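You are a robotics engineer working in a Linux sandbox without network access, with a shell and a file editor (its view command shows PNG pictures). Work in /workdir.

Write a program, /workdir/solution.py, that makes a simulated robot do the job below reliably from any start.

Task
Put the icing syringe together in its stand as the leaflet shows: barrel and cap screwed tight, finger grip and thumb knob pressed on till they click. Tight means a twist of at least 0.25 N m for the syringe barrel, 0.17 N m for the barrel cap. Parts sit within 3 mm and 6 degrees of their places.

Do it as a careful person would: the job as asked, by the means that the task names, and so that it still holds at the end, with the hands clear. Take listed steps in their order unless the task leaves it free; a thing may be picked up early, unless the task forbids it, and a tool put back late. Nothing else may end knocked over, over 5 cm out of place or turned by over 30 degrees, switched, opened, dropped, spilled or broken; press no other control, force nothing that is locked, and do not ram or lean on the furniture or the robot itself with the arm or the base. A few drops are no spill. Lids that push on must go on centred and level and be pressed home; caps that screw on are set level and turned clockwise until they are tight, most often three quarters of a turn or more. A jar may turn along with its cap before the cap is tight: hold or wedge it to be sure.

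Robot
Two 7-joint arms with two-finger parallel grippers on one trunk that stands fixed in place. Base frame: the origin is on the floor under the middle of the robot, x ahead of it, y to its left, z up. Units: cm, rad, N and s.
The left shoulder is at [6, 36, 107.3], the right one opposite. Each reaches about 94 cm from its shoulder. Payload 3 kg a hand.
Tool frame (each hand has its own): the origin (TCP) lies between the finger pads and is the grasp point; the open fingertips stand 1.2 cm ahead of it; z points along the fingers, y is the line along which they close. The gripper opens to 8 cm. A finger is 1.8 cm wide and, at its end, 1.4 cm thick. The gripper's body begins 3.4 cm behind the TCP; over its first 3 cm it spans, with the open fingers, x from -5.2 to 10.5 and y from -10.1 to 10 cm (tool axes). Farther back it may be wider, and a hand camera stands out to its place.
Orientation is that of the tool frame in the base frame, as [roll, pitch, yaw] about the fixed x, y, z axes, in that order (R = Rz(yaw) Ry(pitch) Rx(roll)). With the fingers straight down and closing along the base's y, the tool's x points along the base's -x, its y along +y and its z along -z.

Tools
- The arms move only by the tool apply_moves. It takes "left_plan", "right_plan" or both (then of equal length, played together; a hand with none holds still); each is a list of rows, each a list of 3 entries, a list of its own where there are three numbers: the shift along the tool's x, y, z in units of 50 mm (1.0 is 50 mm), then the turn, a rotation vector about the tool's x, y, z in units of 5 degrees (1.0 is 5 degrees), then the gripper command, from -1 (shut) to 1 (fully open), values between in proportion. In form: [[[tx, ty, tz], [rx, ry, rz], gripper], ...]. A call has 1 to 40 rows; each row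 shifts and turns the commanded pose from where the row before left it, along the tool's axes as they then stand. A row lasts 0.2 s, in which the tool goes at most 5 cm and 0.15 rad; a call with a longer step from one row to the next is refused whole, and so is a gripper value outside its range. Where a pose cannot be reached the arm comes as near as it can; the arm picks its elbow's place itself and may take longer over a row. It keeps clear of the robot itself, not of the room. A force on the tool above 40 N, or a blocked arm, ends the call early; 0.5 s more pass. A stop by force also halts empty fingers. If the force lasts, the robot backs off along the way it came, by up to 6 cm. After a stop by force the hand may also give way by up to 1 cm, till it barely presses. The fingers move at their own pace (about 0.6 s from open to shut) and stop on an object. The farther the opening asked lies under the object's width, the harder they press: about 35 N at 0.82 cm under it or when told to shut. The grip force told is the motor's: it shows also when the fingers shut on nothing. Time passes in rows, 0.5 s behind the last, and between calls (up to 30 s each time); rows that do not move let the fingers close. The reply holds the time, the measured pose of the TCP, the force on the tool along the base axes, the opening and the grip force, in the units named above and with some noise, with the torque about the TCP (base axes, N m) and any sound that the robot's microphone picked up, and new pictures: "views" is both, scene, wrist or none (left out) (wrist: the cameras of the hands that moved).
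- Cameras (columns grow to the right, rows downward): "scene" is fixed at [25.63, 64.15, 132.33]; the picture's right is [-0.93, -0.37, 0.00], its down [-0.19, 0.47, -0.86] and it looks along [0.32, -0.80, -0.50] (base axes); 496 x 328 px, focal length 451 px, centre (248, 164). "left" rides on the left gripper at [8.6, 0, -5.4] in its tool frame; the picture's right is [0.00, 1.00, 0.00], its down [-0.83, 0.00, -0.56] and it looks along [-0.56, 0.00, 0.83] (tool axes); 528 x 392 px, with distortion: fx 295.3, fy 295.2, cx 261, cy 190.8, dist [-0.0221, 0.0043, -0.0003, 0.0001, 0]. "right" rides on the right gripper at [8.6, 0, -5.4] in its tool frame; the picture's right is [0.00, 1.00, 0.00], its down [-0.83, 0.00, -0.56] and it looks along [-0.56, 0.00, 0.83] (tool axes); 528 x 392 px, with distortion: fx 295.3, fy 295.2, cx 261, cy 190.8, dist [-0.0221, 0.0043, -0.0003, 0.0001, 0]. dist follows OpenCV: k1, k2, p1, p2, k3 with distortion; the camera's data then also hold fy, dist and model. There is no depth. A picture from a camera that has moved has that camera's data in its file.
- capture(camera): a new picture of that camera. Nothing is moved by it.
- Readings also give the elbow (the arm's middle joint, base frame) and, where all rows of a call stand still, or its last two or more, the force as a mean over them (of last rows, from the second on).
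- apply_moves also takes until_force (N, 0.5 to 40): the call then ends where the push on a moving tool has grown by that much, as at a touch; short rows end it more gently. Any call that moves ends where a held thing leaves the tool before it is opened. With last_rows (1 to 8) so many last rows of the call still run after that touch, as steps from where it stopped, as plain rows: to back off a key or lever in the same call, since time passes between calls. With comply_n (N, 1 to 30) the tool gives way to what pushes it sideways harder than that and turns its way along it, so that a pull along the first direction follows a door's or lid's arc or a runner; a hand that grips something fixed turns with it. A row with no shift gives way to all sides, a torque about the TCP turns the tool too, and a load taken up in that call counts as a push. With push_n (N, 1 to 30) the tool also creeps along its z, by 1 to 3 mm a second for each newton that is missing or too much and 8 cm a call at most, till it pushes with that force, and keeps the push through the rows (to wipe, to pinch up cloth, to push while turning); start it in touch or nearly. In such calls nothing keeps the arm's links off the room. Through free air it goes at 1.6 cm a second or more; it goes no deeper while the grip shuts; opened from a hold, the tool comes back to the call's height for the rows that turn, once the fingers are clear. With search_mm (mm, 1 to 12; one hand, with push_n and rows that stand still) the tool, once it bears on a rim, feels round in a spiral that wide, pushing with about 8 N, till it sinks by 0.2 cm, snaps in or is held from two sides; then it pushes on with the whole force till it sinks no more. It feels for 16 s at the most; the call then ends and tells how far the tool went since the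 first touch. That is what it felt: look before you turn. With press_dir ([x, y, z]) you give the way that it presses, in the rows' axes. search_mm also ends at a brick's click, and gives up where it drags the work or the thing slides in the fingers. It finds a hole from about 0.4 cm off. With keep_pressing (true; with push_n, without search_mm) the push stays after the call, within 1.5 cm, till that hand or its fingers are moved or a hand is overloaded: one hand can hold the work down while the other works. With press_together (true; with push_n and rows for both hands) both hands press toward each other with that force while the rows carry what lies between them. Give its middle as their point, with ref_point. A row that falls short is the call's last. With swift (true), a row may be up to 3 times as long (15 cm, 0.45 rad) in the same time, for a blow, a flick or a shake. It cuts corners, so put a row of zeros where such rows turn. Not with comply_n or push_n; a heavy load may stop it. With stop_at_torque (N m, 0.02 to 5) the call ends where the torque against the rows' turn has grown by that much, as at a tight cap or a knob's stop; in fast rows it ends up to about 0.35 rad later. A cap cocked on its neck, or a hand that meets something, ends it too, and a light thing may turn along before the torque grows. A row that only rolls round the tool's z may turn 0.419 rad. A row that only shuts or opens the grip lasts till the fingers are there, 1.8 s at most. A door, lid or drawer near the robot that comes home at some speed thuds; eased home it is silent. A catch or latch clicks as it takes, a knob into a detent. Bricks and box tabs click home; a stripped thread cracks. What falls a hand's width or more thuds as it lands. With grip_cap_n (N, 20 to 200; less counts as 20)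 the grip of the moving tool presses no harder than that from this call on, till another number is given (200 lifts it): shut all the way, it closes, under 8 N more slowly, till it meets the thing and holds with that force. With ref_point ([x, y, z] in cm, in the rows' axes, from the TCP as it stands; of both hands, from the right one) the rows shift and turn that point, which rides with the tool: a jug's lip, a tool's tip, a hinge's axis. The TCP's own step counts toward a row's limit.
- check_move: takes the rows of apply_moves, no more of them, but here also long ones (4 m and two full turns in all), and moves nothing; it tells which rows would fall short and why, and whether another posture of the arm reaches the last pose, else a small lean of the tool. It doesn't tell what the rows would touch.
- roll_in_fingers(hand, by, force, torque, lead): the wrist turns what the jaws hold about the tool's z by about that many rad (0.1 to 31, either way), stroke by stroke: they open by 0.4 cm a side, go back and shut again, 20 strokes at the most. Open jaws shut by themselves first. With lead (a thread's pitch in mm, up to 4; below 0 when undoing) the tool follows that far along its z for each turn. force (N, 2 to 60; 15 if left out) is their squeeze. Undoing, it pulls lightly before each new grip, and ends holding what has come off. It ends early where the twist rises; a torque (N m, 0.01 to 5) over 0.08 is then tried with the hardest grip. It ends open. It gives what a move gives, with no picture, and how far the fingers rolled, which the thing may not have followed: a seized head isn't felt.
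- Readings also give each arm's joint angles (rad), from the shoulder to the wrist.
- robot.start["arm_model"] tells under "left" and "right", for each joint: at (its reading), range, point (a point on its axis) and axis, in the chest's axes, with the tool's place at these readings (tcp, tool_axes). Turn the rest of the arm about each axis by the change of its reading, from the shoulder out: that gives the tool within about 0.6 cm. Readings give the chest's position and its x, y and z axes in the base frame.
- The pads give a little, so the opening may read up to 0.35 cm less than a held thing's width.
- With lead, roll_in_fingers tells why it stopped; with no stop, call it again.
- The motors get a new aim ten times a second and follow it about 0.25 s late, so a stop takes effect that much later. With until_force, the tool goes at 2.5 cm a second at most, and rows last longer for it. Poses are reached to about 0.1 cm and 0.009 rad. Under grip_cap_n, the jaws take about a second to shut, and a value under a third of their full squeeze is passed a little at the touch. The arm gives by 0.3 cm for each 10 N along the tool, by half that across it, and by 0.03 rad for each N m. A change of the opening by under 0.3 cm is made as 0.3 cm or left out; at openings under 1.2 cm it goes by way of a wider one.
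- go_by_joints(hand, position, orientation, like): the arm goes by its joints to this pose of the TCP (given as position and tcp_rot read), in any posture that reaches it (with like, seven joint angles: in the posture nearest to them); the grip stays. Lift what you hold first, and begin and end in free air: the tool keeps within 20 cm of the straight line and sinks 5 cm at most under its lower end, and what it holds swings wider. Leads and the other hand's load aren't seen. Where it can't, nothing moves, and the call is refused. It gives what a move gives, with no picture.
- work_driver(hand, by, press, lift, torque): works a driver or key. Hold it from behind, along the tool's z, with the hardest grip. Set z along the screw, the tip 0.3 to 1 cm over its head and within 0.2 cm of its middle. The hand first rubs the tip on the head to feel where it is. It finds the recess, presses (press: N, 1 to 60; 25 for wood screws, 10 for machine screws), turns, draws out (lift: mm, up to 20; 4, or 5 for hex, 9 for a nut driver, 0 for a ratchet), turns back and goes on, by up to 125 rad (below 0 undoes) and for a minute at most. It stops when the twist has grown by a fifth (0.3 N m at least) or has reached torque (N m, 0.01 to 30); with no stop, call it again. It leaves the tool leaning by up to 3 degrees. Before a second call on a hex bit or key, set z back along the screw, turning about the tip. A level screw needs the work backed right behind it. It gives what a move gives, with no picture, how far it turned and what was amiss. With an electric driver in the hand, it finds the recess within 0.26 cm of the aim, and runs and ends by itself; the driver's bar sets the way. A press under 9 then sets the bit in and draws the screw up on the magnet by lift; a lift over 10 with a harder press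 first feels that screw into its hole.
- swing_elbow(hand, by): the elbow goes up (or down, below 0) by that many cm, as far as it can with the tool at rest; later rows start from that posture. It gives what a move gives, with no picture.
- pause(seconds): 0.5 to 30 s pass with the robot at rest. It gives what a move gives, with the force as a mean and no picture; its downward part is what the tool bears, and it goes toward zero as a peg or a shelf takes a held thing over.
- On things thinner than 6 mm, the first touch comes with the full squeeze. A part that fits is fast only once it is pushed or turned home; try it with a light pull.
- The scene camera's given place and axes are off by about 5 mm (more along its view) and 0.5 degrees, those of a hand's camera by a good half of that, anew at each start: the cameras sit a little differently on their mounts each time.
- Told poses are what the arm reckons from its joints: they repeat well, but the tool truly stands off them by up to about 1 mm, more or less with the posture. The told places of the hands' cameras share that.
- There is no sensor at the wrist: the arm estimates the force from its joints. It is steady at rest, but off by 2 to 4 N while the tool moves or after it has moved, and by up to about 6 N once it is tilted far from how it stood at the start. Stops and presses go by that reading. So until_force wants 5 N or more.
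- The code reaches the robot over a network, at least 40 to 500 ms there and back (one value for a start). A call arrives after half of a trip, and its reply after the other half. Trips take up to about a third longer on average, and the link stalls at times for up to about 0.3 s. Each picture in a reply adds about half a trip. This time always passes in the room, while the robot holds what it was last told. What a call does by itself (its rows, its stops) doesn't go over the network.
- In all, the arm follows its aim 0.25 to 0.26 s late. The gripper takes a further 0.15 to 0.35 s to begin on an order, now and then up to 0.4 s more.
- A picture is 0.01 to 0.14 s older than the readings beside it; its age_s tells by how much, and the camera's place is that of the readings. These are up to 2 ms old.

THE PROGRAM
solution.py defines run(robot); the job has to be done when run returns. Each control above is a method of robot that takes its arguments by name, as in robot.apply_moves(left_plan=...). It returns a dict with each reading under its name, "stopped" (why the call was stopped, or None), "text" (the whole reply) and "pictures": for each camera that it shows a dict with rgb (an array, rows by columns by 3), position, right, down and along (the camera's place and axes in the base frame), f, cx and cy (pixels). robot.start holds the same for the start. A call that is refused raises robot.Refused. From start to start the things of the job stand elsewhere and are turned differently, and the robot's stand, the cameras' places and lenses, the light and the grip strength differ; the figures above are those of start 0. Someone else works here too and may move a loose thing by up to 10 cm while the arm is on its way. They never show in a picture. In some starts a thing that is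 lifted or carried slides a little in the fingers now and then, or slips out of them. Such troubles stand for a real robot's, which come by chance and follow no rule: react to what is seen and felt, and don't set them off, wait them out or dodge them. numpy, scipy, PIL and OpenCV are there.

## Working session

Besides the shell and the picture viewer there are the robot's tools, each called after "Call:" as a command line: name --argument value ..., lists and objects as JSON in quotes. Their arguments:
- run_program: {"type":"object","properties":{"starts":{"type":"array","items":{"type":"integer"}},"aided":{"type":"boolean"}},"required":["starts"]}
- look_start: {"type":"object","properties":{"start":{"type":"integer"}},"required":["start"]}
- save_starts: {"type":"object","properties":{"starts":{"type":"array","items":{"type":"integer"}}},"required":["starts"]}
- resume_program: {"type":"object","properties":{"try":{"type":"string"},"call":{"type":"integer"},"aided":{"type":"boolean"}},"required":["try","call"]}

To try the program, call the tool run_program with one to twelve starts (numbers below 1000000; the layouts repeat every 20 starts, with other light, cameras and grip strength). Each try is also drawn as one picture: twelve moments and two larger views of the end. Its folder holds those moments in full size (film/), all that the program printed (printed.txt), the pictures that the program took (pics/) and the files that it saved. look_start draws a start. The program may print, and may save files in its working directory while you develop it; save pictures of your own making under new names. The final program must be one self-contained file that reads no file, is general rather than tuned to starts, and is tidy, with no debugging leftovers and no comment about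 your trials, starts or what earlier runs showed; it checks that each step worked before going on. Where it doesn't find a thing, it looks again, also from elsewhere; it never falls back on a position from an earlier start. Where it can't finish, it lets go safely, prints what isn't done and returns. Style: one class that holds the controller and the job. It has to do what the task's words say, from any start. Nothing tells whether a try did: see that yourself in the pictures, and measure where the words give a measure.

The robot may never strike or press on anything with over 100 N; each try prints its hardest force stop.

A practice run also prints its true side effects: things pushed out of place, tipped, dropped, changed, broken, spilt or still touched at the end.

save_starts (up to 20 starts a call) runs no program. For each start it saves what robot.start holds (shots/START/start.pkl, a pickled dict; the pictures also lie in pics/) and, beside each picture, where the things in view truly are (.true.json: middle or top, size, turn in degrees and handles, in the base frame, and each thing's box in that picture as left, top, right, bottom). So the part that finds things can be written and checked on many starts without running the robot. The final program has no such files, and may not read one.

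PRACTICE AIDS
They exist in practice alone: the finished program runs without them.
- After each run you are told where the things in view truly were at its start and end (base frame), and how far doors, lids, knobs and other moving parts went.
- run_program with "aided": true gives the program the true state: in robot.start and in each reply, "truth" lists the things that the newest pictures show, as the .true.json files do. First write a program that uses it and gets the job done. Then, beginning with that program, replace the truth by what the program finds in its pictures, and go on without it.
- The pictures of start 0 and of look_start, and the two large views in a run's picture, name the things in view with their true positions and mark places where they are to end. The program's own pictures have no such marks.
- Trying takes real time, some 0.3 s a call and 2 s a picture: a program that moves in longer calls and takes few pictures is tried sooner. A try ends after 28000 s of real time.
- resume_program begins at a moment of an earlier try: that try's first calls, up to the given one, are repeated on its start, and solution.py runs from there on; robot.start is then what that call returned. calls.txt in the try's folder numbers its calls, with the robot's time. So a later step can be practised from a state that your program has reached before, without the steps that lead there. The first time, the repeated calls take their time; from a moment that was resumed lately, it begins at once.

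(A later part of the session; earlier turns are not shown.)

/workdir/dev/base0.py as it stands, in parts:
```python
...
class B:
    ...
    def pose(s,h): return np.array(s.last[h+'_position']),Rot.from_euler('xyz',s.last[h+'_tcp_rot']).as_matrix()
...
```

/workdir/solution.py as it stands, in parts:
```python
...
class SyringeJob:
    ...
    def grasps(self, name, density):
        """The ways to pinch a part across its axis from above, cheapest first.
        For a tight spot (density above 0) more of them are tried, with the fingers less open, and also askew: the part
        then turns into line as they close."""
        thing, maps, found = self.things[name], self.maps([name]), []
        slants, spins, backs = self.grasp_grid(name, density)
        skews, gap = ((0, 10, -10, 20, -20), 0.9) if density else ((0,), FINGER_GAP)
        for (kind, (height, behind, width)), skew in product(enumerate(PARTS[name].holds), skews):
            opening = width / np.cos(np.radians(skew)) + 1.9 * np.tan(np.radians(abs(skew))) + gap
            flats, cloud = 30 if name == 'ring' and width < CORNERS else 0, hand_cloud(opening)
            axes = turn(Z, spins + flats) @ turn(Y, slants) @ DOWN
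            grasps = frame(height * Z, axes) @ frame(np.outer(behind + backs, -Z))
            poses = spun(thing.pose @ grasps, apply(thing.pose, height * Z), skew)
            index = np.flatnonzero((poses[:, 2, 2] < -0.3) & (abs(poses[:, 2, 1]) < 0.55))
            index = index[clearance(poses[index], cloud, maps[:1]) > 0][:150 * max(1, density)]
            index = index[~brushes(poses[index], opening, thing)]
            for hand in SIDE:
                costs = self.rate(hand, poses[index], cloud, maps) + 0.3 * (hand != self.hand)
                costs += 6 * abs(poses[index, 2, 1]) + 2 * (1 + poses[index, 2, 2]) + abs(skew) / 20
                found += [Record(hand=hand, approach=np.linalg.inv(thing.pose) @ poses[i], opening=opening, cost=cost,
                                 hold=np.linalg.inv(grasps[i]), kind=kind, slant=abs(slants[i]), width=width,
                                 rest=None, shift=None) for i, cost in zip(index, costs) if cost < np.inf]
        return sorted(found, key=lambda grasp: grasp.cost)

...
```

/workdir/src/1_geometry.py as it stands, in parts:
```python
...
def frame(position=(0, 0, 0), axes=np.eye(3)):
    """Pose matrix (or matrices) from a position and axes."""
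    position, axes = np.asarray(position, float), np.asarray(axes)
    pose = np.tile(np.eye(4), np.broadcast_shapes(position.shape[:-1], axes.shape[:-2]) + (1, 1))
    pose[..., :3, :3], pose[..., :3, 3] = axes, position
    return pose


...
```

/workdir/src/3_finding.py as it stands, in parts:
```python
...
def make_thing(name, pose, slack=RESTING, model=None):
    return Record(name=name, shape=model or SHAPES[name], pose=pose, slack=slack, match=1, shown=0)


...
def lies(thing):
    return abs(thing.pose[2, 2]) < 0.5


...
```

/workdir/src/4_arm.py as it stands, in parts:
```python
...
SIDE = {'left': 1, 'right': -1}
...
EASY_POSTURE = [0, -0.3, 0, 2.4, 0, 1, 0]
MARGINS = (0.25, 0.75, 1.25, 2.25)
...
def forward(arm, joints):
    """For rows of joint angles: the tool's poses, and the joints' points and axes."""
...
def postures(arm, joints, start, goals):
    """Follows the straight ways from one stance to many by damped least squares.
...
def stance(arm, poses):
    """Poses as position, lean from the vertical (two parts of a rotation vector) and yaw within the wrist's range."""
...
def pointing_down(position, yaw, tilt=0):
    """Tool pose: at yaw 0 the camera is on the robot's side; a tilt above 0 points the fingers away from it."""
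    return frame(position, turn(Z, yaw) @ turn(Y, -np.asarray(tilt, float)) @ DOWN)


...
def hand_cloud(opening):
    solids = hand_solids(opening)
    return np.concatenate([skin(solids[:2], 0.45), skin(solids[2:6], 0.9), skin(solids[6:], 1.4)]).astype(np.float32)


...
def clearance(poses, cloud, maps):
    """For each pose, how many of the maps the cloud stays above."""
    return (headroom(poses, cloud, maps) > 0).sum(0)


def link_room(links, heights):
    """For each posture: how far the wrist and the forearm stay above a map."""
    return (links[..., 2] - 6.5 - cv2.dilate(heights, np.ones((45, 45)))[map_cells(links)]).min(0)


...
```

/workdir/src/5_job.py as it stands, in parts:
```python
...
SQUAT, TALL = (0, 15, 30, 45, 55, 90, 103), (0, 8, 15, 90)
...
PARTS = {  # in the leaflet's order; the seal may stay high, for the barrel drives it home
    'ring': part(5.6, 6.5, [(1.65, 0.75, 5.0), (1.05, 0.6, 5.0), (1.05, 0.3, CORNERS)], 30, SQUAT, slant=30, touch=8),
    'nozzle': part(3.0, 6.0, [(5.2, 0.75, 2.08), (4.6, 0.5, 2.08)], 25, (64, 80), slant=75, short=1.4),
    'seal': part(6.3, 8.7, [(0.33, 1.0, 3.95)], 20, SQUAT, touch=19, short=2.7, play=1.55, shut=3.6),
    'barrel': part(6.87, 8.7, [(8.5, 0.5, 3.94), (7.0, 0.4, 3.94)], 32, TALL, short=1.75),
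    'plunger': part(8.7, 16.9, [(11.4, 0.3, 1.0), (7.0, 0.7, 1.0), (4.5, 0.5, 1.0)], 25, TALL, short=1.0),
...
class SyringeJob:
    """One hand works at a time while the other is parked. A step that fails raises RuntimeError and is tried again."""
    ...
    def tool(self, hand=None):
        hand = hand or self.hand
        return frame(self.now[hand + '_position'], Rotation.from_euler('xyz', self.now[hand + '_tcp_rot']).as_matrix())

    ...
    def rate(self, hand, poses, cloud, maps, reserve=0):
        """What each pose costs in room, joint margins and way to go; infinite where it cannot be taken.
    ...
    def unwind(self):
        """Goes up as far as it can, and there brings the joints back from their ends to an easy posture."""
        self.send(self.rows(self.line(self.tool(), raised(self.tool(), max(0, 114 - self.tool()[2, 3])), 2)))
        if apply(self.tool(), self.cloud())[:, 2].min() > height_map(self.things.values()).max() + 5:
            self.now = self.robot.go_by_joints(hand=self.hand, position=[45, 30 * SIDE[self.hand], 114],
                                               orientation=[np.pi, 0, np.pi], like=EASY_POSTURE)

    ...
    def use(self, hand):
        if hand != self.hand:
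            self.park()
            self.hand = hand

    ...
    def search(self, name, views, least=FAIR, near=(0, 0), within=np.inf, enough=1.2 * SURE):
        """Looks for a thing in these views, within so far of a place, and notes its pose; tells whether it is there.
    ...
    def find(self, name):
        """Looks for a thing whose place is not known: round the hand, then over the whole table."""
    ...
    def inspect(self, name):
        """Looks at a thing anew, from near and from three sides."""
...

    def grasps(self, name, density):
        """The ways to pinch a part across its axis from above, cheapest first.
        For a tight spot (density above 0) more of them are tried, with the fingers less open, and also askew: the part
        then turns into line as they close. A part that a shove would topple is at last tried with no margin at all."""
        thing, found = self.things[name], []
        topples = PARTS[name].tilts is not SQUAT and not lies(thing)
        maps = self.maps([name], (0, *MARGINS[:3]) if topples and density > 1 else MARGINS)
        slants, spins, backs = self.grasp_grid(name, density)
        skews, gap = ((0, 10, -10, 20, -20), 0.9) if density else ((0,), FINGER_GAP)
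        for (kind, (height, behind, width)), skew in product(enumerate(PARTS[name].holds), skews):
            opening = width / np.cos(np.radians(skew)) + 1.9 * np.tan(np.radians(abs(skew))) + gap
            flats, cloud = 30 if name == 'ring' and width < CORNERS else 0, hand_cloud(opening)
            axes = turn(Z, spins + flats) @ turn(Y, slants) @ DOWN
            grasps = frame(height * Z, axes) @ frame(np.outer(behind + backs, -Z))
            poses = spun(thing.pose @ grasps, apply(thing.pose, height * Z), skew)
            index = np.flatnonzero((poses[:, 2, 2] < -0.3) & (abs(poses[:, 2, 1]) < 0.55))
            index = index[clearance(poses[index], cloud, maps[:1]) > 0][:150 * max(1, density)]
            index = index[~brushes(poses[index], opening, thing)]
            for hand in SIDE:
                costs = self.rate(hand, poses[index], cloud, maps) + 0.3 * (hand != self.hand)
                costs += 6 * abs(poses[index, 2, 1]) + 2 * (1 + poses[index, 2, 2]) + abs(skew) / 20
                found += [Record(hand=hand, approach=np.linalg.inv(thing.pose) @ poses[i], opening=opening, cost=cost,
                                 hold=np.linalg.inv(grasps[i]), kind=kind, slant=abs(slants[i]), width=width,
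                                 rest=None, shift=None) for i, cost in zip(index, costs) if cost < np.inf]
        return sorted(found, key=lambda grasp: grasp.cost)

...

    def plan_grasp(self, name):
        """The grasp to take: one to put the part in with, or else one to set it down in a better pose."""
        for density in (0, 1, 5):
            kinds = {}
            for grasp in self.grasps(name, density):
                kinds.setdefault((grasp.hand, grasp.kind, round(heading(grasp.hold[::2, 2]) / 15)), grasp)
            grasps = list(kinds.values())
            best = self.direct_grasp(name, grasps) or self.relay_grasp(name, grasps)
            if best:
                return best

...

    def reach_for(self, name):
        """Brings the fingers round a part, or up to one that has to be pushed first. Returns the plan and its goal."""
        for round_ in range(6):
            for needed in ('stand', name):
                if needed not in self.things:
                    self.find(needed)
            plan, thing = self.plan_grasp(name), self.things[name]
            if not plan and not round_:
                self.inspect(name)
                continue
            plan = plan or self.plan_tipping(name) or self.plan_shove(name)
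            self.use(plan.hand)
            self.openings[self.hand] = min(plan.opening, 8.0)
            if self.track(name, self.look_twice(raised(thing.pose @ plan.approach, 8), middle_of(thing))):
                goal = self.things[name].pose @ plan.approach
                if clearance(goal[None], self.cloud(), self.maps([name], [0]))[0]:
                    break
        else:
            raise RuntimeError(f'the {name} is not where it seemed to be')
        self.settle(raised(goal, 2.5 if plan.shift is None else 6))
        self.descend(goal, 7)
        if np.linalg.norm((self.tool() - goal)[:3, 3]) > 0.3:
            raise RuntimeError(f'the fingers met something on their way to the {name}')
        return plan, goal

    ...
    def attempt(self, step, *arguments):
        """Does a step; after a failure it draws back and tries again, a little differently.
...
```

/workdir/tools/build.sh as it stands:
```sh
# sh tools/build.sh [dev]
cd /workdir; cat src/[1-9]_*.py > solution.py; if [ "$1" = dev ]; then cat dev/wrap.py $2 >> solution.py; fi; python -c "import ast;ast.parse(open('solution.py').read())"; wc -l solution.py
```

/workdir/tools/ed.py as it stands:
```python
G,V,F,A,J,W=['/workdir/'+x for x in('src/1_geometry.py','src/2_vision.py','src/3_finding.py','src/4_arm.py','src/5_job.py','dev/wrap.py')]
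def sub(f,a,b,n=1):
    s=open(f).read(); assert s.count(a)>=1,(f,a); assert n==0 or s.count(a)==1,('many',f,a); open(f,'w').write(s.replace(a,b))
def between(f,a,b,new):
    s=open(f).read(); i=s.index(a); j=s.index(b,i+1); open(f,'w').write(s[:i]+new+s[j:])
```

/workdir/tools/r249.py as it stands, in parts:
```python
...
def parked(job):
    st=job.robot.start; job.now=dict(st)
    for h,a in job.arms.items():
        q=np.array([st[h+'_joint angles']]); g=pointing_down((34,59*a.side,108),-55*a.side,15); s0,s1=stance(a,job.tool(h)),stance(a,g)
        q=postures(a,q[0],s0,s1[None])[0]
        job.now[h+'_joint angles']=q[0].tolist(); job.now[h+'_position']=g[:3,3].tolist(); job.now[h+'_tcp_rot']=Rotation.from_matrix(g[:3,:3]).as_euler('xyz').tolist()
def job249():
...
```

```bash
cd /workdir && cat > /tmp/t1.py <<'E'
__name__='x'
exec(open('/workdir/tools/r249.py').read())
job,up,down=job249(); job.things['nozzle']=make_thing('nozzle',up)
maps=job.maps(['nozzle']); cloud=hand_cloud(3.0); p=up[:3,3]+5.2*Z
tilts=np.arange(-45,-70,-3); P=pointing_down(p,180,tilts)@frame(-0.9*Z); print(tilts,clearance(P,cloud,maps))
def goto(h,T,q=None):
    arm=job.arms[h]
    if q is None:
        j,miss,_=postures(arm,job.now[h+'_joint angles'],stance(arm,job.tool(h)),stance(arm,T[None])); q=j[0]
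    job.now[h+'_joint angles']=list(q); job.now[h+'_position']=T[:3,3].tolist(); job.now[h+'_tcp_rot']=Rotation.from_matrix(T[:3,:3]).as_euler('xyz').tolist()
def report(tag,h):
    arm=job.arms[h]; j,miss,links=postures(arm,job.now[h+'_joint angles'],stance(arm,job.tool(h)),stance(arm,P))
    print(tag,h,np.round(job.rate(h,P,cloud,maps),1),np.round(j[4],2),round(miss[4],3),link_room(links,maps[0]).round(0))
for h in SIDE:
    parked(job); report('parked',h)
    for pos in ((56,-1,92),(45,30*SIDE[h],114),(62,22,96)):
      for yaw in range(-180,180,45):
        parked(job); goto(h,pointing_down(pos,yaw)); report('%s %d'%(pos,yaw),h)
E
python3 /tmp/t1.py
```

```text
[-45 -48 -51 -54 -57 -60 -63 -66 -69] [0 1 1 1 1 1 1 1 1]
parked left [inf inf inf inf inf inf inf inf inf] [ 2.86 -0.97 -2.62  2.1   0.42 -0.58 -3.63] 0.486 [ 4.  3.  2.  1. -0. -1. -2. -3. -4.]
(56, -1, 92) -180 left [inf inf inf inf inf inf inf inf inf] [ 0.69  0.95 -0.44  2.13  0.19 -0.58 -2.74] 0.265 [ 2.  1. -1. -2. -4. -5. -7. -7. -8.]
(56, -1, 92) -135 left [inf inf inf inf inf inf inf inf inf] [ 0.97  1.12 -0.79  2.14 -0.01 -0.58 -2.27] 0.236 [ 1. -1. -2. -3. -4. -5. -6. -7. -8.]
(56, -1, 92) -90 left [inf inf inf inf inf inf inf inf inf] [ 1.15  1.36 -1.06  2.13 -0.22 -0.58 -1.8 ] 0.274 [ 1.  0. -1. -2. -4. -5. -6. -6. -7.]
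(56, -1, 92) -45 left [inf inf inf inf inf inf inf inf inf] [ 1.25  1.57 -1.24  2.12 -0.34 -0.58 -1.45] 0.353 [ 1.  0. -1. -1. -5. -5. -7. -5. -6.]
(56, -1, 92) 0 left [inf 6.6 inf inf inf inf inf inf inf] [ 0.56  0.71 -0.34  1.92 -2.83  0.41  0.06] 0.0 [14. 15. 14. 14. 13. 12. 11. 11. 10.]
(56, -1, 92) 45 left [inf 5.6 6.8 inf inf inf inf inf inf] [ 0.45  0.68 -0.23  1.93 -2.8   0.43 -0.04] 0.0 [13. 14. 14. 14. 13. 12. 10. 10.  9.]
(56, -1, 92) 90 left [inf 7.2 inf inf inf inf inf inf inf] [ 0.67  0.74 -0.44  1.91 -2.86  0.39  0.17] 0.009 [14. 15. 14. 14. 13. 12. 11. 10.  9.]
(56, -1, 92) 135 left [inf inf inf inf inf inf inf inf inf] [ 0.38  0.89 -0.07  2.12  0.33 -0.58 -3.13] 0.342 [ 3.  2.  1. -0. -1. -3. -4. -5. -4.]
(45, 30, 114) -180 left [inf inf inf inf inf inf inf inf inf] [ 1.01  1.16 -0.84  2.14 -0.05 -0.58 -2.19] 0.238 [ 2.  0. -2. -3. -4. -5. -6.  5.  4.]
(45, 30, 114) -135 left [inf inf inf inf inf inf inf inf inf] [ 1.12  1.3  -1.01  2.14 -0.17 -0.58 -1.9 ] 0.26 [ 1. -1. -2. -3. -3. -5.  5.  4.  7.]
(45, 30, 114) -90 left [inf inf inf inf inf inf inf inf inf] [ 1.19  1.44 -1.13  2.13 -0.27 -0.58 -1.66] 0.299 [ 1. -0. -1. -3. -4.  6.  5.  8.  7.]
(45, 30, 114) -45 left [inf inf inf 7.1 7.3 inf inf inf inf] [ 0.27  0.66 -0.06  1.94 -2.76  0.47 -0.19] 0.0 [ 2. -1. -1. 14.  7.  9.  8.  8.  7.]
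(45, 30, 114) 0 left [inf inf 6.4 7.2 inf inf inf inf inf] [ 0.3   0.67 -0.09  1.94 -2.77  0.47 -0.16] 0.0 [ 1.  0. 14. 14. 11.  6.  5.  4.  4.]
(45, 30, 114) 45 left [inf 6.  6.8 7.2 7.5 inf inf inf inf] [ 0.26  0.66 -0.04  1.94 -2.76  0.47 -0.2 ] 0.0 [14. 14. 14. 13.  7.  6.  5.  4.  3.]
(45, 30, 114) 90 left [inf 5.8 6.5 7.  7.5 inf inf inf inf] [ 0.19  0.66  0.03  1.95 -2.75  0.49 -0.25] 0.0 [14. 14. 13. 13.  6.  5.  5.  4.  2.]
(45, 30, 114) 135 left [inf inf inf inf inf inf inf inf inf] [ 0.86  1.04 -0.64  2.14  0.08 -0.58 -2.49] 0.241 [ 2.  0. -2. -3. -4. -6. -6. -7. -9.]
(62, 22, 96) -180 left [inf inf inf inf inf inf inf inf inf] [ 0.22  0.89  0.12  2.11  0.38 -0.58 -3.3 ] 0.394 [ 4.  2.  1. -0. -1. -2. -3. -3. -0.]
(62, 22, 96) -135 left [inf inf inf inf inf inf inf inf inf] [ 0.58  0.92 -0.3   2.13  0.25 -0.58 -2.9 ] 0.29 [ 3.  1. -0. -1. -3. -4. -6. -6. -7.]
(62, 22, 96) -90 left [inf inf inf inf inf inf inf inf inf] [ 0.87  1.05 -0.66  2.14  0.07 -0.58 -2.46] 0.239 [ 1. -1. -2. -3. -4. -6. -7. -8. -9.]
(62, 22, 96) -45 left [inf inf inf inf inf inf inf inf inf] [ 1.08  1.24 -0.95  2.14 -0.13 -0.58 -2.01] 0.248 [ 1. -0. -2. -3. -4. -5. -6. -8. -9.]
(62, 22, 96) 0 left [inf inf inf inf inf inf inf inf inf] [ 1.21  1.46 -1.15  2.13 -0.28 -0.58 -1.62] 0.307 [ 1. -1. -2. -3. -3. -4. -7. -6. -7.]
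(62, 22, 96) 45 left [inf inf inf inf inf inf inf inf inf] [ 1.26  1.61 -1.27  2.12 -0.35 -0.58 -1.39] 0.368 [ 2.  1.  0. -3. -4. -5. -6. -5. -6.]
(62, 22, 96) 90 left [inf 6.8 inf inf inf inf inf inf inf] [ 0.56  0.71 -0.34  1.92 -2.83  0.41  0.06] 0.0 [14. 15. 14. 14. 13. 12. 11. 10. 10.]
(62, 22, 96) 135 left [inf inf inf inf inf inf inf inf inf] [ 0.33  0.89 -0.01  2.12  0.35 -0.58 -3.18] 0.357 [ 3.  2.  1. -0. -1. -2. -4. -4. -4.]
parked right [inf 4.4 inf inf inf inf inf inf inf] [ 1.34  1.73 -1.33  0.88  0.69  0.48 -2.06] 0.116 [ 3.  2. -1. -2. -1.  8.  3.  5.  4.]
(56, -1, 92) -180 right [inf 4.7 inf inf inf inf inf inf inf] [ 1.23  1.51 -0.9   0.91 -0.12  0.41 -1.71] 0.0 [ 1.  0. -1. -2. -2. -3. -4. -4. -4.]
(56, -1, 92) -135 right [inf inf inf inf inf inf inf inf inf] [ 1.3   1.64 -1.12  0.9   0.3   0.42 -1.91] 0.0 [ 1. -0. -1. -2. -4. -5. -5. -5. -4.]
(56, -1, 92) -90 right [inf 5.  4.9 4.9 4.9 4.9 4.9 4.9 inf] [ 0.75  1.34  0.13  0.81 -1.47  0.72 -1.33] 0.0 [ 3.  2.  3.  2.  2.  1.  1.  0. -0.]
(56, -1, 92) -45 right [inf 4.9 4.9 4.8 4.8 4.7 4.7 4.8 inf] [ 0.71  1.34  0.24  0.81 -1.57  0.76 -1.33] 0.0 [ 3.  3.  3.  2.  2.  1.  1.  0. -0.]
(56, -1, 92) 0 right [inf 4.7 4.6 4.6 4.5 4.5 4.6 4.6 inf] [ 0.77  1.33  0.09  0.81 -1.43  0.7  -1.33] 0.0 [ 3.  2.  3.  2.  1.  1.  1.  0. -0.]
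(56, -1, 92) 45 right [inf 4.4 4.4 4.4 4.4 4.4 4.4 4.5 inf] [ 0.86  1.33 -0.12  0.82 -1.22  0.63 -1.35] 0.0 [ 3.  2.  2.  2.  1.  1.  0.  0. -0.]
(56, -1, 92) 90 right [inf 4.3 4.3 4.3 4.3 4.4 4.5 inf inf] [ 0.98  1.35 -0.37  0.85 -0.95  0.55 -1.4 ] 0.0 [ 2.  2.  1.  1.  1.  0.  0. -0. -1.]
(56, -1, 92) 135 right [inf 4.3 4.4 inf inf inf inf inf inf] [ 1.11  1.41 -0.65  0.88 -0.57  0.46 -1.52] 0.0 [ 2.  1.  0. -0. -0. -1. -1. -2. -2.]
(45, -30, 114) -180 right [inf 4.2 4.2 inf 4.2 4.2 4.2 inf inf] [ 1.04  1.38 -0.5   0.86 -0.78  0.5  -1.45] 0.0 [ 2.  1.  0. -0.  1.  0.  0. -0. -0.]
(45, -30, 114) -135 right [inf 5.1 inf inf inf inf inf inf inf] [ 1.19  1.47 -0.82  0.91 -0.28  0.42 -1.64] 0.0 [ 1.  0. -1. -1. -2. -1. -1. -1. -1.]
(45, -30, 114) -90 right [inf 5.4 5.3 5.2 5.2 5.2 5.2 inf inf] [ 0.59  1.39  0.52  0.82 -1.83  0.86 -1.34] 0.0 [ 3.  3.  3.  2.  1.  1.  0. -0. -1.]
(45, -30, 114) -45 right [inf 5.1 5.  4.9 4.9 4.9 4.9 inf inf] [ 0.63  1.37  0.43  0.81 -1.74  0.83 -1.34] 0.0 [ 3.  3.  3.  2.  1.  1.  0. -0. -1.]
(45, -30, 114) 0 right [inf 4.8 4.7 4.7 4.6 4.6 4.7 inf inf] [ 0.68  1.35  0.31  0.81 -1.64  0.79 -1.33] 0.0 [ 3.  3.  3.  2.  2.  1.  0. -0. -1.]
(45, -30, 114) 45 right [inf 4.5 4.4 4.4 4.4 4.4 4.4 4.5 inf] [ 0.74  1.34  0.17  0.81 -1.51  0.73 -1.33] 0.0 [ 3.  2.  3.  2.  2.  1.  1.  0. -0.]
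(45, -30, 114) 90 right [inf 4.3 4.2 4.2 4.2 4.2 4.2 4.3 inf] [ 0.81  1.33 -0.01  0.82 -1.33  0.67 -1.34] 0.0 [ 3.  2.  2.  2.  1.  1.  1.  0. -0.]
(45, -30, 114) 135 right [inf 4.1 4.1 4.1 4.1 4.1 4.1 4.1 inf] [ 0.91  1.34 -0.23  0.83 -1.1   0.59 -1.37] 0.0 [ 2.  2.  1.  2.  1.  1.  0.  0. -0.]
(62, 22, 96) -180 right [inf 4.3 inf inf inf inf inf inf inf] [ 1.14  1.44 -0.72  0.89 -0.45  0.44 -1.57] 0.0 [ 2.  1. -0. -1. -1. -1. -2. -2. -3.]
(62, 22, 96) -135 right [inf 4.9 inf inf inf inf inf inf inf] [ 1.22  1.51 -0.9   0.91 -0.14  0.41 -1.7 ] 0.0 [ 1.  0. -1. -2. -2. -3. -4. -4. -4.]
(62, 22, 96) -90 right [inf 4.8 inf inf inf inf inf inf inf] [ 1.19  1.48 -0.82  0.91 -0.28  0.42 -1.64] 0.0 [ 1.  1. -0. -1. -2. -3. -2. -3. -3.]
(62, 22, 96) -45 right [inf 4.8 4.7 4.7 4.7 4.7 4.7 4.7 inf] [ 0.78  1.33  0.07  0.81 -1.41  0.7  -1.33] 0.0 [ 3.  2.  3.  2.  1.  1.  1.  0. -0.]
(62, 22, 96) 0 right [inf 4.6 4.6 4.5 4.5 4.5 4.6 4.6 inf] [ 0.83  1.33 -0.03  0.82 -1.31  0.66 -1.34] 0.0 [ 3.  2.  2.  2.  1.  1.  1.  0. -0.]
(62, 22, 96) 45 right [inf 4.4 4.4 4.4 4.4 4.4 4.5 inf inf] [ 0.89  1.33 -0.18  0.83 -1.16  0.61 -1.36] 0.0 [ 3.  2.  2.  2.  1.  1.  0. -0. -0.]
(62, 22, 96) 90 right [inf 4.3 4.3 4.3 4.3 4.4 4.5 inf inf] [ 0.97  1.35 -0.34  0.84 -0.97  0.55 -1.4 ] 0.0 [ 2.  2.  1.  1.  1.  0.  0. -0. -1.]
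(62, 22, 96) 135 right [inf 4.2 4.2 4.3 4.4 inf inf inf inf] [ 1.05  1.38 -0.53  0.87 -0.74  0.49 -1.46] 0.0 [ 2.  1.  1.  1.  0. -0. -1. -1. -1.]
```

```bash
cd /workdir && cat > /tmp/e.py <<'E'
exec(open('/workdir/tools/ed.py').read())
sub(J,'''        then turns into line as they close. A part that a shove would topple is at last tried with no margin at all."""
        thing, found = self.things[name], []
        topples = PARTS[name].tilts is not SQUAT and not lies(thing)
        maps = self.maps([name], (0, *MARGINS[:3]) if topples and density > 1 else MARGINS)
''','''        then turns into line as they close."""
        thing, maps, found = self.things[name], self.maps([name]), []
''')
E
python3 /tmp/e.py; cat > /tmp/t1.py <<'E'
__name__='x'
exec(open('/workdir/tools/r249.py').read())
job,up,down=job249(); job.chance=np.random.default_rng(int(sys.argv[1]))
def easy(h):
    arm=job.arms[h]; T=pointing_down((45,30*SIDE[h],114),0); q=np.array([EASY_POSTURE],float)
    j,miss,_=postures(arm,q[0],stance(arm,forward(arm,q)[0][0]),stance(arm,T[None]))
    job.now[h+'_joint angles']=list(j[0]); job.now[h+'_position']=T[:3,3].tolist(); job.now[h+'_tcp_rot']=Rotation.from_matrix(T[:3,:3]).as_euler('xyz').tolist()
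for dx in eval(sys.argv[2]):
  for dy in (-.15,.1):
    o=''
    for h in ('right','left'):
        parked(job); easy(h); job.hand=h
        job.things['nozzle']=make_thing('nozzle',frame((dx,dy,0))@up); t=time.time()
        p=job.plan_grasp('nozzle'); o+=' | %s %.0fs'%(p and (p.hand,round(p.slant),p.kind,p.rest,round(float(p.cost),1),np.round((up@p.approach)[0,[0,3]],2).tolist()),time.time()-t)
    print(dx,dy,o,flush=True)
E
(python3 /tmp/t1.py 1 "(-.2,0,.1,.6)" > /tmp/o1 & python3 /tmp/t1.py 2 "(.2,.3,.45)" >/tmp/o2; wait); cat /tmp/o1 /tmp/o2
```

```text
-0.2 -0.15  | ('right', 57, 0, None, 5.6, [0.55, 69.99]) 6s | None 5s
-0.2 0.1  | ('right', 58, 0, None, 5.5, [0.54, 70.01]) 1s | ('left', 55, 0, None, 7.6, [0.57, 70.29]) 1s
0 -0.15  | None 6s | None 6s
0 0.1  | ('right', 51, 0, None, 5.4, [0.63, 70.16]) 1s | ('left', 57, 0, None, 8.2, [0.55, 70.22]) 1s
0.1 -0.15  | None 6s | None 5s
0.1 0.1  | ('right', 58, 0, None, 5.6, [0.54, 70.09]) 1s | None 5s
0.6 -0.15  | None 6s | None 6s
0.6 0.1  | None 5s | None 5s
0.2 -0.15  | None 6s | None 6s
0.2 0.1  | ('right', 57, 0, None, 5.6, [0.54, 70.16]) 1s | ('left', 57, 0, None, 7.6, [0.55, 70.06]) 5s
0.3 -0.15  | None 5s | None 6s
0.3 0.1  | ('right', 59, 0, None, 5.6, [0.51, 69.99]) 1s | ('left', 55, 0, None, 7.2, [0.57, 70.01]) 6s
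0.45 -0.15  | None 5s | None 5s
0.45 0.1  | None 5s | None 6s
```

```bash
cd /workdir && cat > /tmp/e.py <<'E'
exec(open('/workdir/tools/ed.py').read())
sub(J,"    def grasps(self, name, density):","    def grasps(self, name, density, margins):")
sub(J,"        thing, maps, found = self.things[name], self.maps([name]), []\n        slants","        thing, maps, found = self.things[name], self.maps([name], margins), []\n        slants")
sub(J,"    def plan_grasp(self, name):","    def plan_grasp(self, name, margins=MARGINS):")
sub(J,"self.grasps(name, density):","self.grasps(name, density, margins):")
between(J,'    def reach_for(self, name):','            plan = plan or self.plan_tipping','''    def reach_for(self, name):
        """Brings the fingers round a part, or up to one that has to be pushed first. Returns the plan and its goal.
        Before a part is pushed that would topple, each hand tries from an easy posture and with less margin."""
        for round_ in range(8):
            for needed in ('stand', name):
                if needed not in self.things:
                    self.find(needed)
            thing = self.things[name]
            topples = PARTS[name].tilts is not SQUAT and not lies(thing)
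            plan = self.plan_grasp(name, (0, *MARGINS[:3]) if topples and round_ > 1 else MARGINS)
            if not plan and not round_:
                self.inspect(name)
                continue
            if not plan and topples and round_ < 3:
                self.use('right' if round_ == 1 else 'left')
                self.unwind()
                continue
''')
E
python3 /tmp/e.py; sed -i 's/p=job.plan_grasp(.nozzle.)/p=job.plan_grasp("nozzle",(0,*MARGINS[:3]))/' /tmp/t1.py; (python3 /tmp/t1.py 1 "(-.2,0,.1,.6)" > /tmp/o1 & python3 /tmp/t1.py 2 "(.2,.3,.45)" >/tmp/o2; wait); cat /tmp/o1 /tmp/o2; grep -n "find_leaflets" -A26 src/3_finding.py | head -60
```

```text
-0.2 -0.15  | ('right', 60, 0, None, 6.0, [0.5, 70.13]) 0s | ('right', 48, 0, None, 5.3, [0.67, 70.29]) 1s
-0.2 0.1  | ('right', 53, 0, None, 3.7, [0.6, 70.32]) 1s | ('right', 43, 0, None, 5.7, [0.73, 70.15]) 1s
0 -0.15  | ('right', 50, 0, None, 5.3, [0.64, 70.06]) 1s | ('left', 52, 0, None, 6.7, [0.62, 70.28]) 1s
0 0.1  | ('right', 50, 0, None, 2.9, [-0.64, 70.04]) 1s | ('right', 50, 0, None, 4.2, [0.64, 70.15]) 1s
0.1 -0.15  | ('right', 64, 0, None, 5.7, [0.44, 70.07]) 1s | ('left', 60, 0, None, 7.6, [0.5, 70.02]) 1s
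0.1 0.1  | ('right', 56, 0, None, 3.6, [0.56, 70.0]) 1s | ('right', 51, 0, None, 3.9, [0.64, 70.06]) 1s
0.6 -0.15  | ('right', 59, 0, None, 5.8, [0.52, 70.05]) 1s | ('left', 55, 0, None, 7.9, [0.57, 70.06]) 5s
0.6 0.1  | ('right', 57, 0, None, 5.7, [0.54, 70.0]) 6s | ('left', 56, 0, None, 8.8, [0.56, 70.07]) 1s
0.2 -0.15  | ('right', 53, 0, None, 5.5, [0.6, 70.15]) 1s | ('left', 58, 0, None, 7.5, [0.53, 70.25]) 5s
0.2 0.1  | ('right', 50, 0, None, 5.3, [-0.64, 70.08]) 1s | ('left', 53, 0, None, 6.8, [0.6, 70.02]) 1s
0.3 -0.15  | ('right', 51, 0, None, 5.4, [0.62, 70.07]) 5s | ('left', 63, 0, None, 8.3, [0.46, 70.12]) 1s
0.3 0.1  | ('right', 64, 0, None, 5.8, [0.44, 70.09]) 1s | ('left', 65, 0, None, 8.4, [0.43, 70.12]) 1s
0.45 -0.15  | ('right', 58, 0, None, 5.5, [0.54, 69.98]) 1s | ('left', 54, 0, None, 8.2, [0.59, 70.11]) 1s
0.45 0.1  | ('right', 62, 0, None, 5.7, [0.47, 70.03]) 1s | ('left', 56, 0, None, 8.1, [0.56, 70.08]) 1s
189:def find_leaflets(views, wood, seen):
190-    """The leaflets that stand in a row at the back of the table: no wood under them, wood before and beside them."""
191-    offsets = np.stack(np.meshgrid(*[np.arange(-52, 53) * CELL] * 2, indexing='ij'), -1)
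192-    yaws, evidence, scores = np.arange(-114, -65, 2), np.float32((2 * wood - 1) * seen), []
193-    for yaw in yaws:
194-        along, back = np.moveaxis(offsets @ turn(Z, yaw)[:2, :2], -1, 0)
195-        inside = np.float32((abs(along) < 20.8) & (back > -7) & (back < 5))
196-        border = (abs(along) < 24) & (back > -9.25) & ((back < -5.25) | (abs(along) > 18) & (back < 0))
197-        contrast = cv2.filter2D(evidence, -1, border * (1 - 2 * inside), borderType=cv2.BORDER_CONSTANT)
198-        scores.append((contrast - cv2.filter2D(wood, -1, inside, borderType=cv2.BORDER_CONSTANT)) / border.sum())
199-    score, which = best_of(scores)
200-    score[abs(CELLS[..., 0] - CELLS[next(peaks(score, 1, 0))][0]) > 8] = 0
201-    slack = (0.5, 0.5, 0.02, 0.1, 0.1, 2)
202-    leaflets = [make_thing('leaflet', frame((*CELLS[cell], TABLE), turn(Z, yaws[which[cell]])), slack)
203-                for cell in peaks(score, 2, 42) if score[cell] > 0.1]
204-    if leaflets:
205-        outlines = [altered(v, smooth=np.uint8(np.dstack([200 * colour_map(v, 'wood')] * 3)), grain=15) for v in views]
206-        fit(leaflets, outlines, spreads=(8, 6, 4, 3, 2, 1.5, 1))
207-    return leaflets
208-
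209-
210-def find_holder(seal, views, known):
211-    """The wooden block on whose peg the seal lies."""
212-    poses = frame((*seal.pose[:2, 3], TABLE), turn(Z, range(0, 360, 10))) @ frame(HOLDER_PEG * X)
213-    trials = [make_thing('holder', pose, (0.3, 0.3, 0.04, 0.3, 0.3, 5)) for pose in poses]
214-    for trial in trials:
215-        fit([trial], views, known, (3, 1.5))
```

```bash
cd /workdir && cat > dev/gap.py <<'E'

# ---- practice only: ring and nozzle alone; from start 500 on, only the search with less margin may find a grasp
import os as _os,re as _re
_seed=int(_re.search(r'start(\d+)',_os.getcwd())[1]); _pg=SyringeJob.plan_grasp
def _plan(job,name,margins=MARGINS):
    t=job.things[name]
    if _seed>=500 and name=='nozzle' and not lies(t) and t.pose[0,3]>68 and margins is MARGINS: return None
    return _pg(job,name,margins)
SyringeJob.plan_grasp=_plan
def _run(robot):
    job=SyringeJob(robot); job.attempt(job.survey); job.attempt(job.assemble,'ring'); job.attempt(job.assemble,'nozzle'); job.attempt(job.withdraw)
E
sh tools/build.sh dev dev/gap.py; awk 'length>120' src/*.py
```

```text
1888 solution.py
```

Call:
run_program --starts '[309,349,369,389,509,529,549,569]' --aided true

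```text
start 309: the program ran to its end; ended at 230 s after 115 calls; force stops 0; side effects: none; picture: runs/046_start309/film.png
truly, at the start (base frame, cm): syringe stand middle [56.6, -1.1, 77.2], turned -86.0 degrees; nozzle ring middle [41.8, 11.7, 75.1], turned 126.0 degrees; star nozzle middle [70.7, 22.8, 76.8], turned 171.0 degrees; silicone seal middle [52.7, 21.6, 78.4], turned -86.0 degrees; syringe plunger middle [39.2, -26.8, 80.7], turned -50.0 degrees; syringe barrel middle [44.7, -0.8, 76.0], turned 112.0 degrees; barrel cap middle [58.6, -12.6, 75.4], turned -157.0 degrees; finger grip middle [47.0, -20.3, 75.3], turned -14.0 degrees; thumb knob middle [47.2, -9.8, 74.9], turned -176.0 degrees; nozzle holder middle [53.0, 18.0, 76.2], turned -86.0 degrees; roller cage middle [49.5, 38.4, 74.9], turned -72.0 degrees; turntable leaflet middle [71.8, 52.5, 88.3], turned -90.0 degrees; syringe leaflet middle [71.9, -3.0, 88.3], turned -90.0 degrees
truly, at the end (base frame, cm): syringe stand middle [56.6, -1.1, 77.2], turned -76.0 degrees; nozzle ring middle [56.6, -1.1, 80.7], turned 166.0 degrees; star nozzle middle [56.7, -1.2, 79.8], turned 172.0 degrees; silicone seal middle [52.7, 21.6, 78.4], turned -86.0 degrees; syringe plunger middle [39.2, -26.8, 80.7], turned -50.0 degrees; syringe barrel middle [44.7, -0.8, 76.0], turned 112.0 degrees; barrel cap middle [58.6, -12.6, 75.4], turned -157.0 degrees; finger grip middle [47.0, -20.3, 75.3], turned -14.0 degrees; thumb knob middle [47.2, -9.8, 74.9], turned -176.0 degrees; centre knob middle [40.5, 70.5, 74.7], turned -90.0 degrees; bronze bush middle [42.0, 47.5, 74.9], turned -90.0 degrees; turntable foot middle [51.5, 60.0, 77.1], turned -90.0 degrees; roller cage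 middle [49.5, 38.4, 74.9], turned -72.0 degrees; small platter middle [50.0, 81.5, 74.9], turned -90.0 degrees; turntable leaflet middle [72.1, 52.6, 88.3], turned -89.0 degrees

start 349: the program ran to its end; ended at 213 s after 126 calls; force stops 0; side effects: none; picture: runs/046_start349/film.png
truly, at the start (base frame, cm): syringe stand middle [56.6, -1.1, 77.2], turned -86.0 degrees; nozzle ring middle [41.8, 11.7, 75.1], turned 126.0 degrees; star nozzle middle [70.7, 22.8, 76.8], turned 171.0 degrees; silicone seal middle [52.7, 21.6, 78.4], turned -86.0 degrees; syringe plunger middle [39.2, -26.8, 80.7], turned -50.0 degrees; syringe barrel middle [44.7, -0.9, 76.0], turned 112.0 degrees; barrel cap middle [58.6, -12.6, 75.4], turned -157.0 degrees; finger grip middle [47.0, -20.3, 75.3], turned -14.0 degrees; thumb knob middle [47.2, -9.8, 74.9], turned -176.0 degrees; nozzle holder middle [53.0, 18.0, 76.2], turned -86.0 degrees; syringe leaflet middle [71.9, -3.0, 88.3], turned -90.0 degrees; roller cage middle [49.5, 38.4, 74.9], turned -72.0 degrees; bronze bush middle [42.0, 47.5, 74.9], turned -90.0 degrees; turntable leaflet middle [71.9, 52.5, 88.3], turned -90.0 degrees
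truly, at the end (base frame, cm): syringe stand middle [56.6, -1.1, 77.2], turned -86.0 degrees; nozzle ring middle [56.7, -1.1, 80.7], turned 94.0 degrees; star nozzle middle [56.6, -1.2, 79.8], turned 170.0 degrees; silicone seal middle [52.7, 21.6, 78.4], turned -86.0 degrees; syringe plunger middle [39.2, -26.8, 80.7], turned -50.0 degrees; syringe barrel middle [44.7, -0.9, 76.0], turned 112.0 degrees; barrel cap middle [58.6, -12.6, 75.4], turned -157.0 degrees; finger grip middle [47.0, -20.3, 75.3], turned -14.0 degrees; thumb knob middle [47.2, -9.8, 74.9], turned -176.0 degrees; centre knob middle [40.5, 70.5, 74.7], turned -90.0 degrees; bronze bush middle [42.0, 47.5, 74.9], turned -90.0 degrees; turntable foot middle [51.5, 60.0, 77.1], turned -90.0 degrees; roller cage middle [49.5, 38.4, 74.9], turned -72.0 degrees; small platter middle [50.0, 81.5, 74.9], turned -90.0 degrees; turntable leaflet middle [71.9, 52.5, 88.3], turned -90.0 degrees

start 369: the program ran to its end; ended at 209 s after 113 calls; force stops 0; side effects: none; picture: runs/046_start369/film.png
truly, at the start (base frame, cm): syringe stand middle [56.6, -1.1, 77.2], turned -86.0 degrees; nozzle ring middle [41.8, 11.7, 75.1], turned 126.0 degrees; star nozzle middle [70.7, 22.8, 76.8], turned 171.0 degrees; silicone seal middle [52.7, 21.6, 78.4], turned -86.0 degrees; syringe plunger middle [39.2, -26.8, 80.7], turned -50.0 degrees; syringe barrel middle [44.7, -0.8, 76.0], turned 112.0 degrees; barrel cap middle [58.6, -12.6, 75.4], turned -157.0 degrees; finger grip middle [47.0, -20.3, 75.3], turned -14.0 degrees; thumb knob middle [47.2, -9.8, 74.9], turned -176.0 degrees; nozzle holder middle [53.0, 18.0, 76.2], turned -86.0 degrees; roller cage middle [49.5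, 38.4, 74.9], turned -72.0 degrees; light switch rocker middle [78.5, -20.0, 124.3], turned to 7.0 degrees (shut -7.0, open 7.0); turntable leaflet middle [71.8, 52.5, 88.3], turned -90.0 degrees; syringe leaflet middle [71.9, -3.0, 88.3], turned -90.0 degrees
truly, at the end (base frame, cm): syringe stand middle [56.6, -1.1, 77.2], turned -76.0 degrees; nozzle ring middle [56.7, -1.1, 80.7], turned 164.0 degrees; star nozzle middle [56.7, -1.1, 79.8], turned 155.0 degrees; silicone seal middle [52.7, 21.6, 78.4], turned -86.0 degrees; syringe plunger middle [39.2, -26.8, 80.7], turned -50.0 degrees; syringe barrel middle [44.7, -0.8, 76.0], turned 112.0 degrees; barrel cap middle [58.6, -12.6, 75.4], turned -157.0 degrees; finger grip middle [47.0, -20.3, 75.3], turned -14.0 degrees; thumb knob middle [47.2, -9.8, 74.9], turned -176.0 degrees; turntable foot middle [51.5, 60.0, 77.1], turned -90.0 degrees; roller cage middle [49.5, 38.4, 74.9], turned -72.0 degrees; turntable leaflet middle [72.0, 52.6, 88.3], turned -90.0 degrees
truly, parts that move: light switch rocker turns from -7 (shut) to 7 (open) degrees: 7 at the start, 7 to 7 on the way, 7 at the end

start 389: the program ran to its end; ended at 186 s after 108 calls; force stops 0; side effects: none; picture: runs/046_start389/film.png
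truly, at the start (base frame, cm): syringe stand middle [56.6, -1.1, 77.2], turned -86.0 degrees; nozzle ring middle [41.8, 11.7, 75.1], turned 126.0 degrees; star nozzle middle [70.7, 22.8, 76.8], turned 171.0 degrees; silicone seal middle [52.7, 21.6, 78.4], turned -86.0 degrees; syringe plunger middle [39.2, -26.8, 80.7], turned -50.0 degrees; syringe barrel middle [44.7, -0.8, 76.0], turned 112.0 degrees; barrel cap middle [58.6, -12.6, 75.4], turned -157.0 degrees; finger grip middle [47.0, -20.3, 75.3], turned -14.0 degrees; thumb knob middle [47.2, -9.8, 74.9], turned -176.0 degrees; nozzle holder middle [53.0, 18.0, 76.2], turned -86.0 degrees; syringe leaflet middle [71.9, -3.0, 88.3], turned -90.0 degrees; roller cage middle [49.5, 38.4, 74.9], turned -72.0 degrees
truly, at the end (base frame, cm): syringe stand middle [56.7, -1.1, 77.2], turned -76.0 degrees; nozzle ring middle [56.7, -1.1, 80.7], turned 164.0 degrees; star nozzle middle [56.8, -1.0, 79.8], turned 163.0 degrees; silicone seal middle [52.7, 21.6, 78.4], turned -86.0 degrees; syringe plunger middle [39.2, -26.8, 80.7], turned -50.0 degrees; syringe barrel middle [44.7, -0.8, 76.0], turned 112.0 degrees; barrel cap middle [58.6, -12.6, 75.4], turned -157.0 degrees; finger grip middle [47.0, -20.3, 75.3], turned -14.0 degrees; thumb knob middle [47.2, -9.8, 74.9], turned -176.0 degrees; turntable foot middle [51.5, 60.0, 77.1], turned -90.0 degrees; roller cage middle [49.5, 38.4, 74.9], turned -72.0 degrees; turntable leaflet middle [72.0, 52.5, 88.3], turned -90.0 degrees

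start 509: the program ran to its end; ended at 196 s after 115 calls; force stops 0; side effects: none; picture: runs/046_start509/film.png
truly, at the start (base frame, cm): syringe stand middle [56.6, -1.1, 77.2], turned -86.0 degrees; nozzle ring middle [41.8, 11.7, 75.1], turned 126.0 degrees; star nozzle middle [70.7, 22.8, 76.8], turned 171.0 degrees; silicone seal middle [52.7, 21.6, 78.4], turned -86.0 degrees; syringe plunger middle [39.2, -26.8, 80.7], turned -50.0 degrees; syringe barrel middle [44.7, -0.9, 76.0], turned 112.0 degrees; barrel cap middle [58.6, -12.6, 75.4], turned -157.0 degrees; finger grip middle [47.0, -20.3, 75.3], turned -14.0 degrees; thumb knob middle [47.2, -9.8, 74.9], turned -176.0 degrees; syringe leaflet middle [71.9, -3.0, 88.3], turned -90.0 degrees; nozzle holder middle [53.0, 18.0, 76.2], turned -86.0 degrees; roller cage middle [49.5, 38.4, 74.9], turned -72.0 degrees; turntable leaflet middle [71.9, 52.5, 88.3], turned -90.0 degrees
truly, at the end (base frame, cm): syringe stand middle [56.5, -1.0, 77.2], turned -77.0 degrees; nozzle ring middle [56.6, -1.0, 80.7], turned 163.0 degrees; star nozzle middle [56.6, -1.1, 79.8], turned 163.0 degrees; silicone seal middle [52.7, 21.6, 78.4], turned -86.0 degrees; syringe plunger middle [39.2, -26.8, 80.7], turned -50.0 degrees; syringe barrel middle [44.7, -0.9, 76.0], turned 112.0 degrees; barrel cap middle [58.6, -12.6, 75.4], turned -157.0 degrees; finger grip middle [47.0, -20.3, 75.3], turned -14.0 degrees; thumb knob middle [47.2, -9.8, 74.9], turned -176.0 degrees; centre knob middle [40.5, 70.5, 74.7], turned -90.0 degrees; bronze bush middle [42.0, 47.5, 74.9], turned -90.0 degrees; turntable foot middle [51.5, 60.0, 77.1], turned -90.0 degrees; roller cage middle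 [49.5, 38.4, 74.9], turned -72.0 degrees; small platter middle [50.0, 81.5, 74.9], turned -90.0 degrees; turntable leaflet middle [71.9, 52.5, 88.3], turned -90.0 degrees

start 529: the program ran to its end; ended at 215 s after 130 calls; force stops 0; side effects: none; picture: runs/046_start529/film.png
truly, at the start (base frame, cm): syringe stand middle [56.6, -1.1, 77.2], turned -86.0 degrees; nozzle ring middle [41.8, 11.7, 75.1], turned 126.0 degrees; star nozzle middle [70.7, 22.8, 76.8], turned 171.0 degrees; silicone seal middle [52.7, 21.6, 78.4], turned -86.0 degrees; syringe plunger middle [39.2, -26.8, 80.7], turned -50.0 degrees; syringe barrel middle [44.7, -0.9, 76.0], turned 112.0 degrees; barrel cap middle [58.6, -12.6, 75.4], turned -157.0 degrees; finger grip middle [47.0, -20.3, 75.3], turned -14.0 degrees; thumb knob middle [47.2, -9.8, 74.9], turned -176.0 degrees; light switch rocker middle [78.5, -20.0, 124.3], turned to 7.0 degrees (shut -7.0, open 7.0); nozzle holder middle [53.0, 18.0, 76.2], turned -86.0 degrees; syringe leaflet middle [71.9, -3.0, 88.3], turned -90.0 degrees; roller cage middle [49.5, 38.4, 74.9], turned -72.0 degrees
truly, at the end (base frame, cm): syringe stand middle [56.6, -1.1, 77.2], turned -76.0 degrees; nozzle ring middle [56.6, -1.1, 80.7], turned 166.0 degrees; star nozzle middle [56.6, -1.1, 79.8], turned -78.0 degrees; silicone seal middle [52.7, 21.6, 78.4], turned -86.0 degrees; syringe plunger middle [39.2, -26.8, 80.7], turned -50.0 degrees; syringe barrel middle [44.7, -0.9, 76.0], turned 112.0 degrees; barrel cap middle [58.6, -12.6, 75.4], turned -157.0 degrees; finger grip middle [47.0, -20.3, 75.3], turned -14.0 degrees; thumb knob middle [47.2, -9.8, 74.9], turned -176.0 degrees; centre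 knob middle [40.5, 70.5, 74.7], turned -90.0 degrees; bronze bush middle [42.0, 47.5, 74.9], turned -90.0 degrees; turntable foot middle [51.5, 60.0, 77.1], turned -90.0 degrees; roller cage middle [49.5, 38.4, 74.9], turned -72.0 degrees; small platter middle [50.0, 81.5, 74.9], turned -90.0 degrees; turntable leaflet middle [72.2, 52.6, 88.3], turned -89.0 degrees
truly, parts that move: light switch rocker turns from -7 (shut) to 7 (open) degrees: 7 at the start, 7 to 7 on the way, 7 at the end

start 549: the program ran to its end; ended at 228 s after 113 calls; force stops 0; side effects: none; picture: runs/046_start549/film.png
truly, at the start (base frame, cm): syringe stand middle [56.6, -1.1, 77.2], turned -86.0 degrees; nozzle ring middle [41.8, 11.7, 75.1], turned 126.0 degrees; star nozzle middle [70.7, 22.8, 76.8], turned 171.0 degrees; silicone seal middle [52.7, 21.6, 78.4], turned -86.0 degrees; syringe plunger middle [39.2, -26.8, 80.7], turned -50.0 degrees; syringe barrel middle [44.7, -0.8, 76.0], turned 112.0 degrees; barrel cap middle [58.6, -12.6, 75.4], turned -157.0 degrees; finger grip middle [47.0, -20.3, 75.3], turned -14.0 degrees; thumb knob middle [47.2, -9.8, 74.9], turned -176.0 degrees; nozzle holder middle [53.0, 18.0, 76.2], turned -86.0 degrees; syringe leaflet middle [71.9, -3.0, 88.3], turned -90.0 degrees; roller cage middle [49.5, 38.4, 74.9], turned -72.0 degrees; turntable leaflet middle [71.8, 52.5, 88.3], turned -90.0 degrees
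truly, at the end (base frame, cm): syringe stand middle [56.6, -1.1, 77.2], turned -77.0 degrees; nozzle ring middle [56.6, -1.2, 80.7], turned 163.0 degrees; star nozzle middle [56.6, -1.2, 79.8], turned 156.0 degrees; silicone seal middle [52.7, 21.6, 78.4], turned -86.0 degrees; syringe plunger middle [39.2, -26.8, 80.7], turned -50.0 degrees; syringe barrel middle [44.7, -0.8, 76.0], turned 112.0 degrees; barrel cap middle [58.6, -12.6, 75.4], turned -157.0 degrees; finger grip middle [47.0, -20.3, 75.3], turned -14.0 degrees; thumb knob middle [47.2, -9.8, 74.9], turned -176.0 degrees; centre knob middle [40.5, 70.5, 74.7], turned -90.0 degrees; bronze bush middle [42.0, 47.5, 74.9], turned -90.0 degrees; turntable foot middle [51.5, 60.0, 77.1], turned -90.0 degrees; roller cage middle [49.5, 38.4, 74.9], turned -72.0 degrees; small platter middle [50.0, 81.5, 74.9], turned -90.0 degrees; turntable leaflet middle [71.9, 52.5, 88.3], turned -90.0 degrees

start 569: the program ran to its end; ended at 189 s after 112 calls; force stops 0; side effects: none; picture: runs/046_start569/film.png
truly, at the start (base frame, cm): syringe stand middle [56.6, -1.1, 77.2], turned -86.0 degrees; nozzle ring middle [41.8, 11.7, 75.1], turned 126.0 degrees; star nozzle middle [70.7, 22.8, 76.8], turned 171.0 degrees; silicone seal middle [52.7, 21.6, 78.4], turned -86.0 degrees; syringe plunger middle [39.2, -26.8, 80.7], turned -50.0 degrees; syringe barrel middle [44.7, -0.8, 76.0], turned 112.0 degrees; barrel cap middle [58.6, -12.6, 75.4], turned -157.0 degrees; finger grip middle [47.0, -20.3, 75.3], turned -14.0 degrees; thumb knob middle [47.2, -9.8, 74.9], turned -176.0 degrees; nozzle holder middle [53.0, 18.0, 76.2], turned -86.0 degrees; syringe leaflet middle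 [71.9, -3.0, 88.3], turned -90.0 degrees; roller cage middle [49.5, 38.4, 74.9], turned -72.0 degrees; bronze bush middle [42.0, 47.5, 74.9], turned -90.0 degrees
truly, at the end (base frame, cm): syringe stand middle [56.6, -1.1, 77.2], turned -77.0 degrees; nozzle ring middle [56.6, -1.1, 80.7], turned 165.0 degrees; star nozzle middle [56.6, -1.1, 79.8], turned 170.0 degrees; silicone seal middle [52.7, 21.6, 78.4], turned -86.0 degrees; syringe plunger middle [39.2, -26.8, 80.7], turned -50.0 degrees; syringe barrel middle [44.7, -0.8, 76.0], turned 112.0 degrees; barrel cap middle [58.6, -12.6, 75.4], turned -157.0 degrees; finger grip middle [47.0, -20.3, 75.3], turned -14.0 degrees; thumb knob middle [47.2, -9.8, 74.9], turned -176.0 degrees; centre knob middle [40.5, 70.5, 74.7], turned -90.0 degrees; bronze bush middle [42.0, 47.5, 74.9], turned -90.0 degrees; turntable foot middle [51.5, 60.0, 77.1], turned -90.0 degrees; roller cage middle [49.5, 38.4, 74.9], turned -72.0 degrees; small platter middle [50.0, 81.5, 74.9], turned -90.0 degrees; turntable leaflet middle [72.0, 52.5, 88.3], turned -90.0 degrees
```

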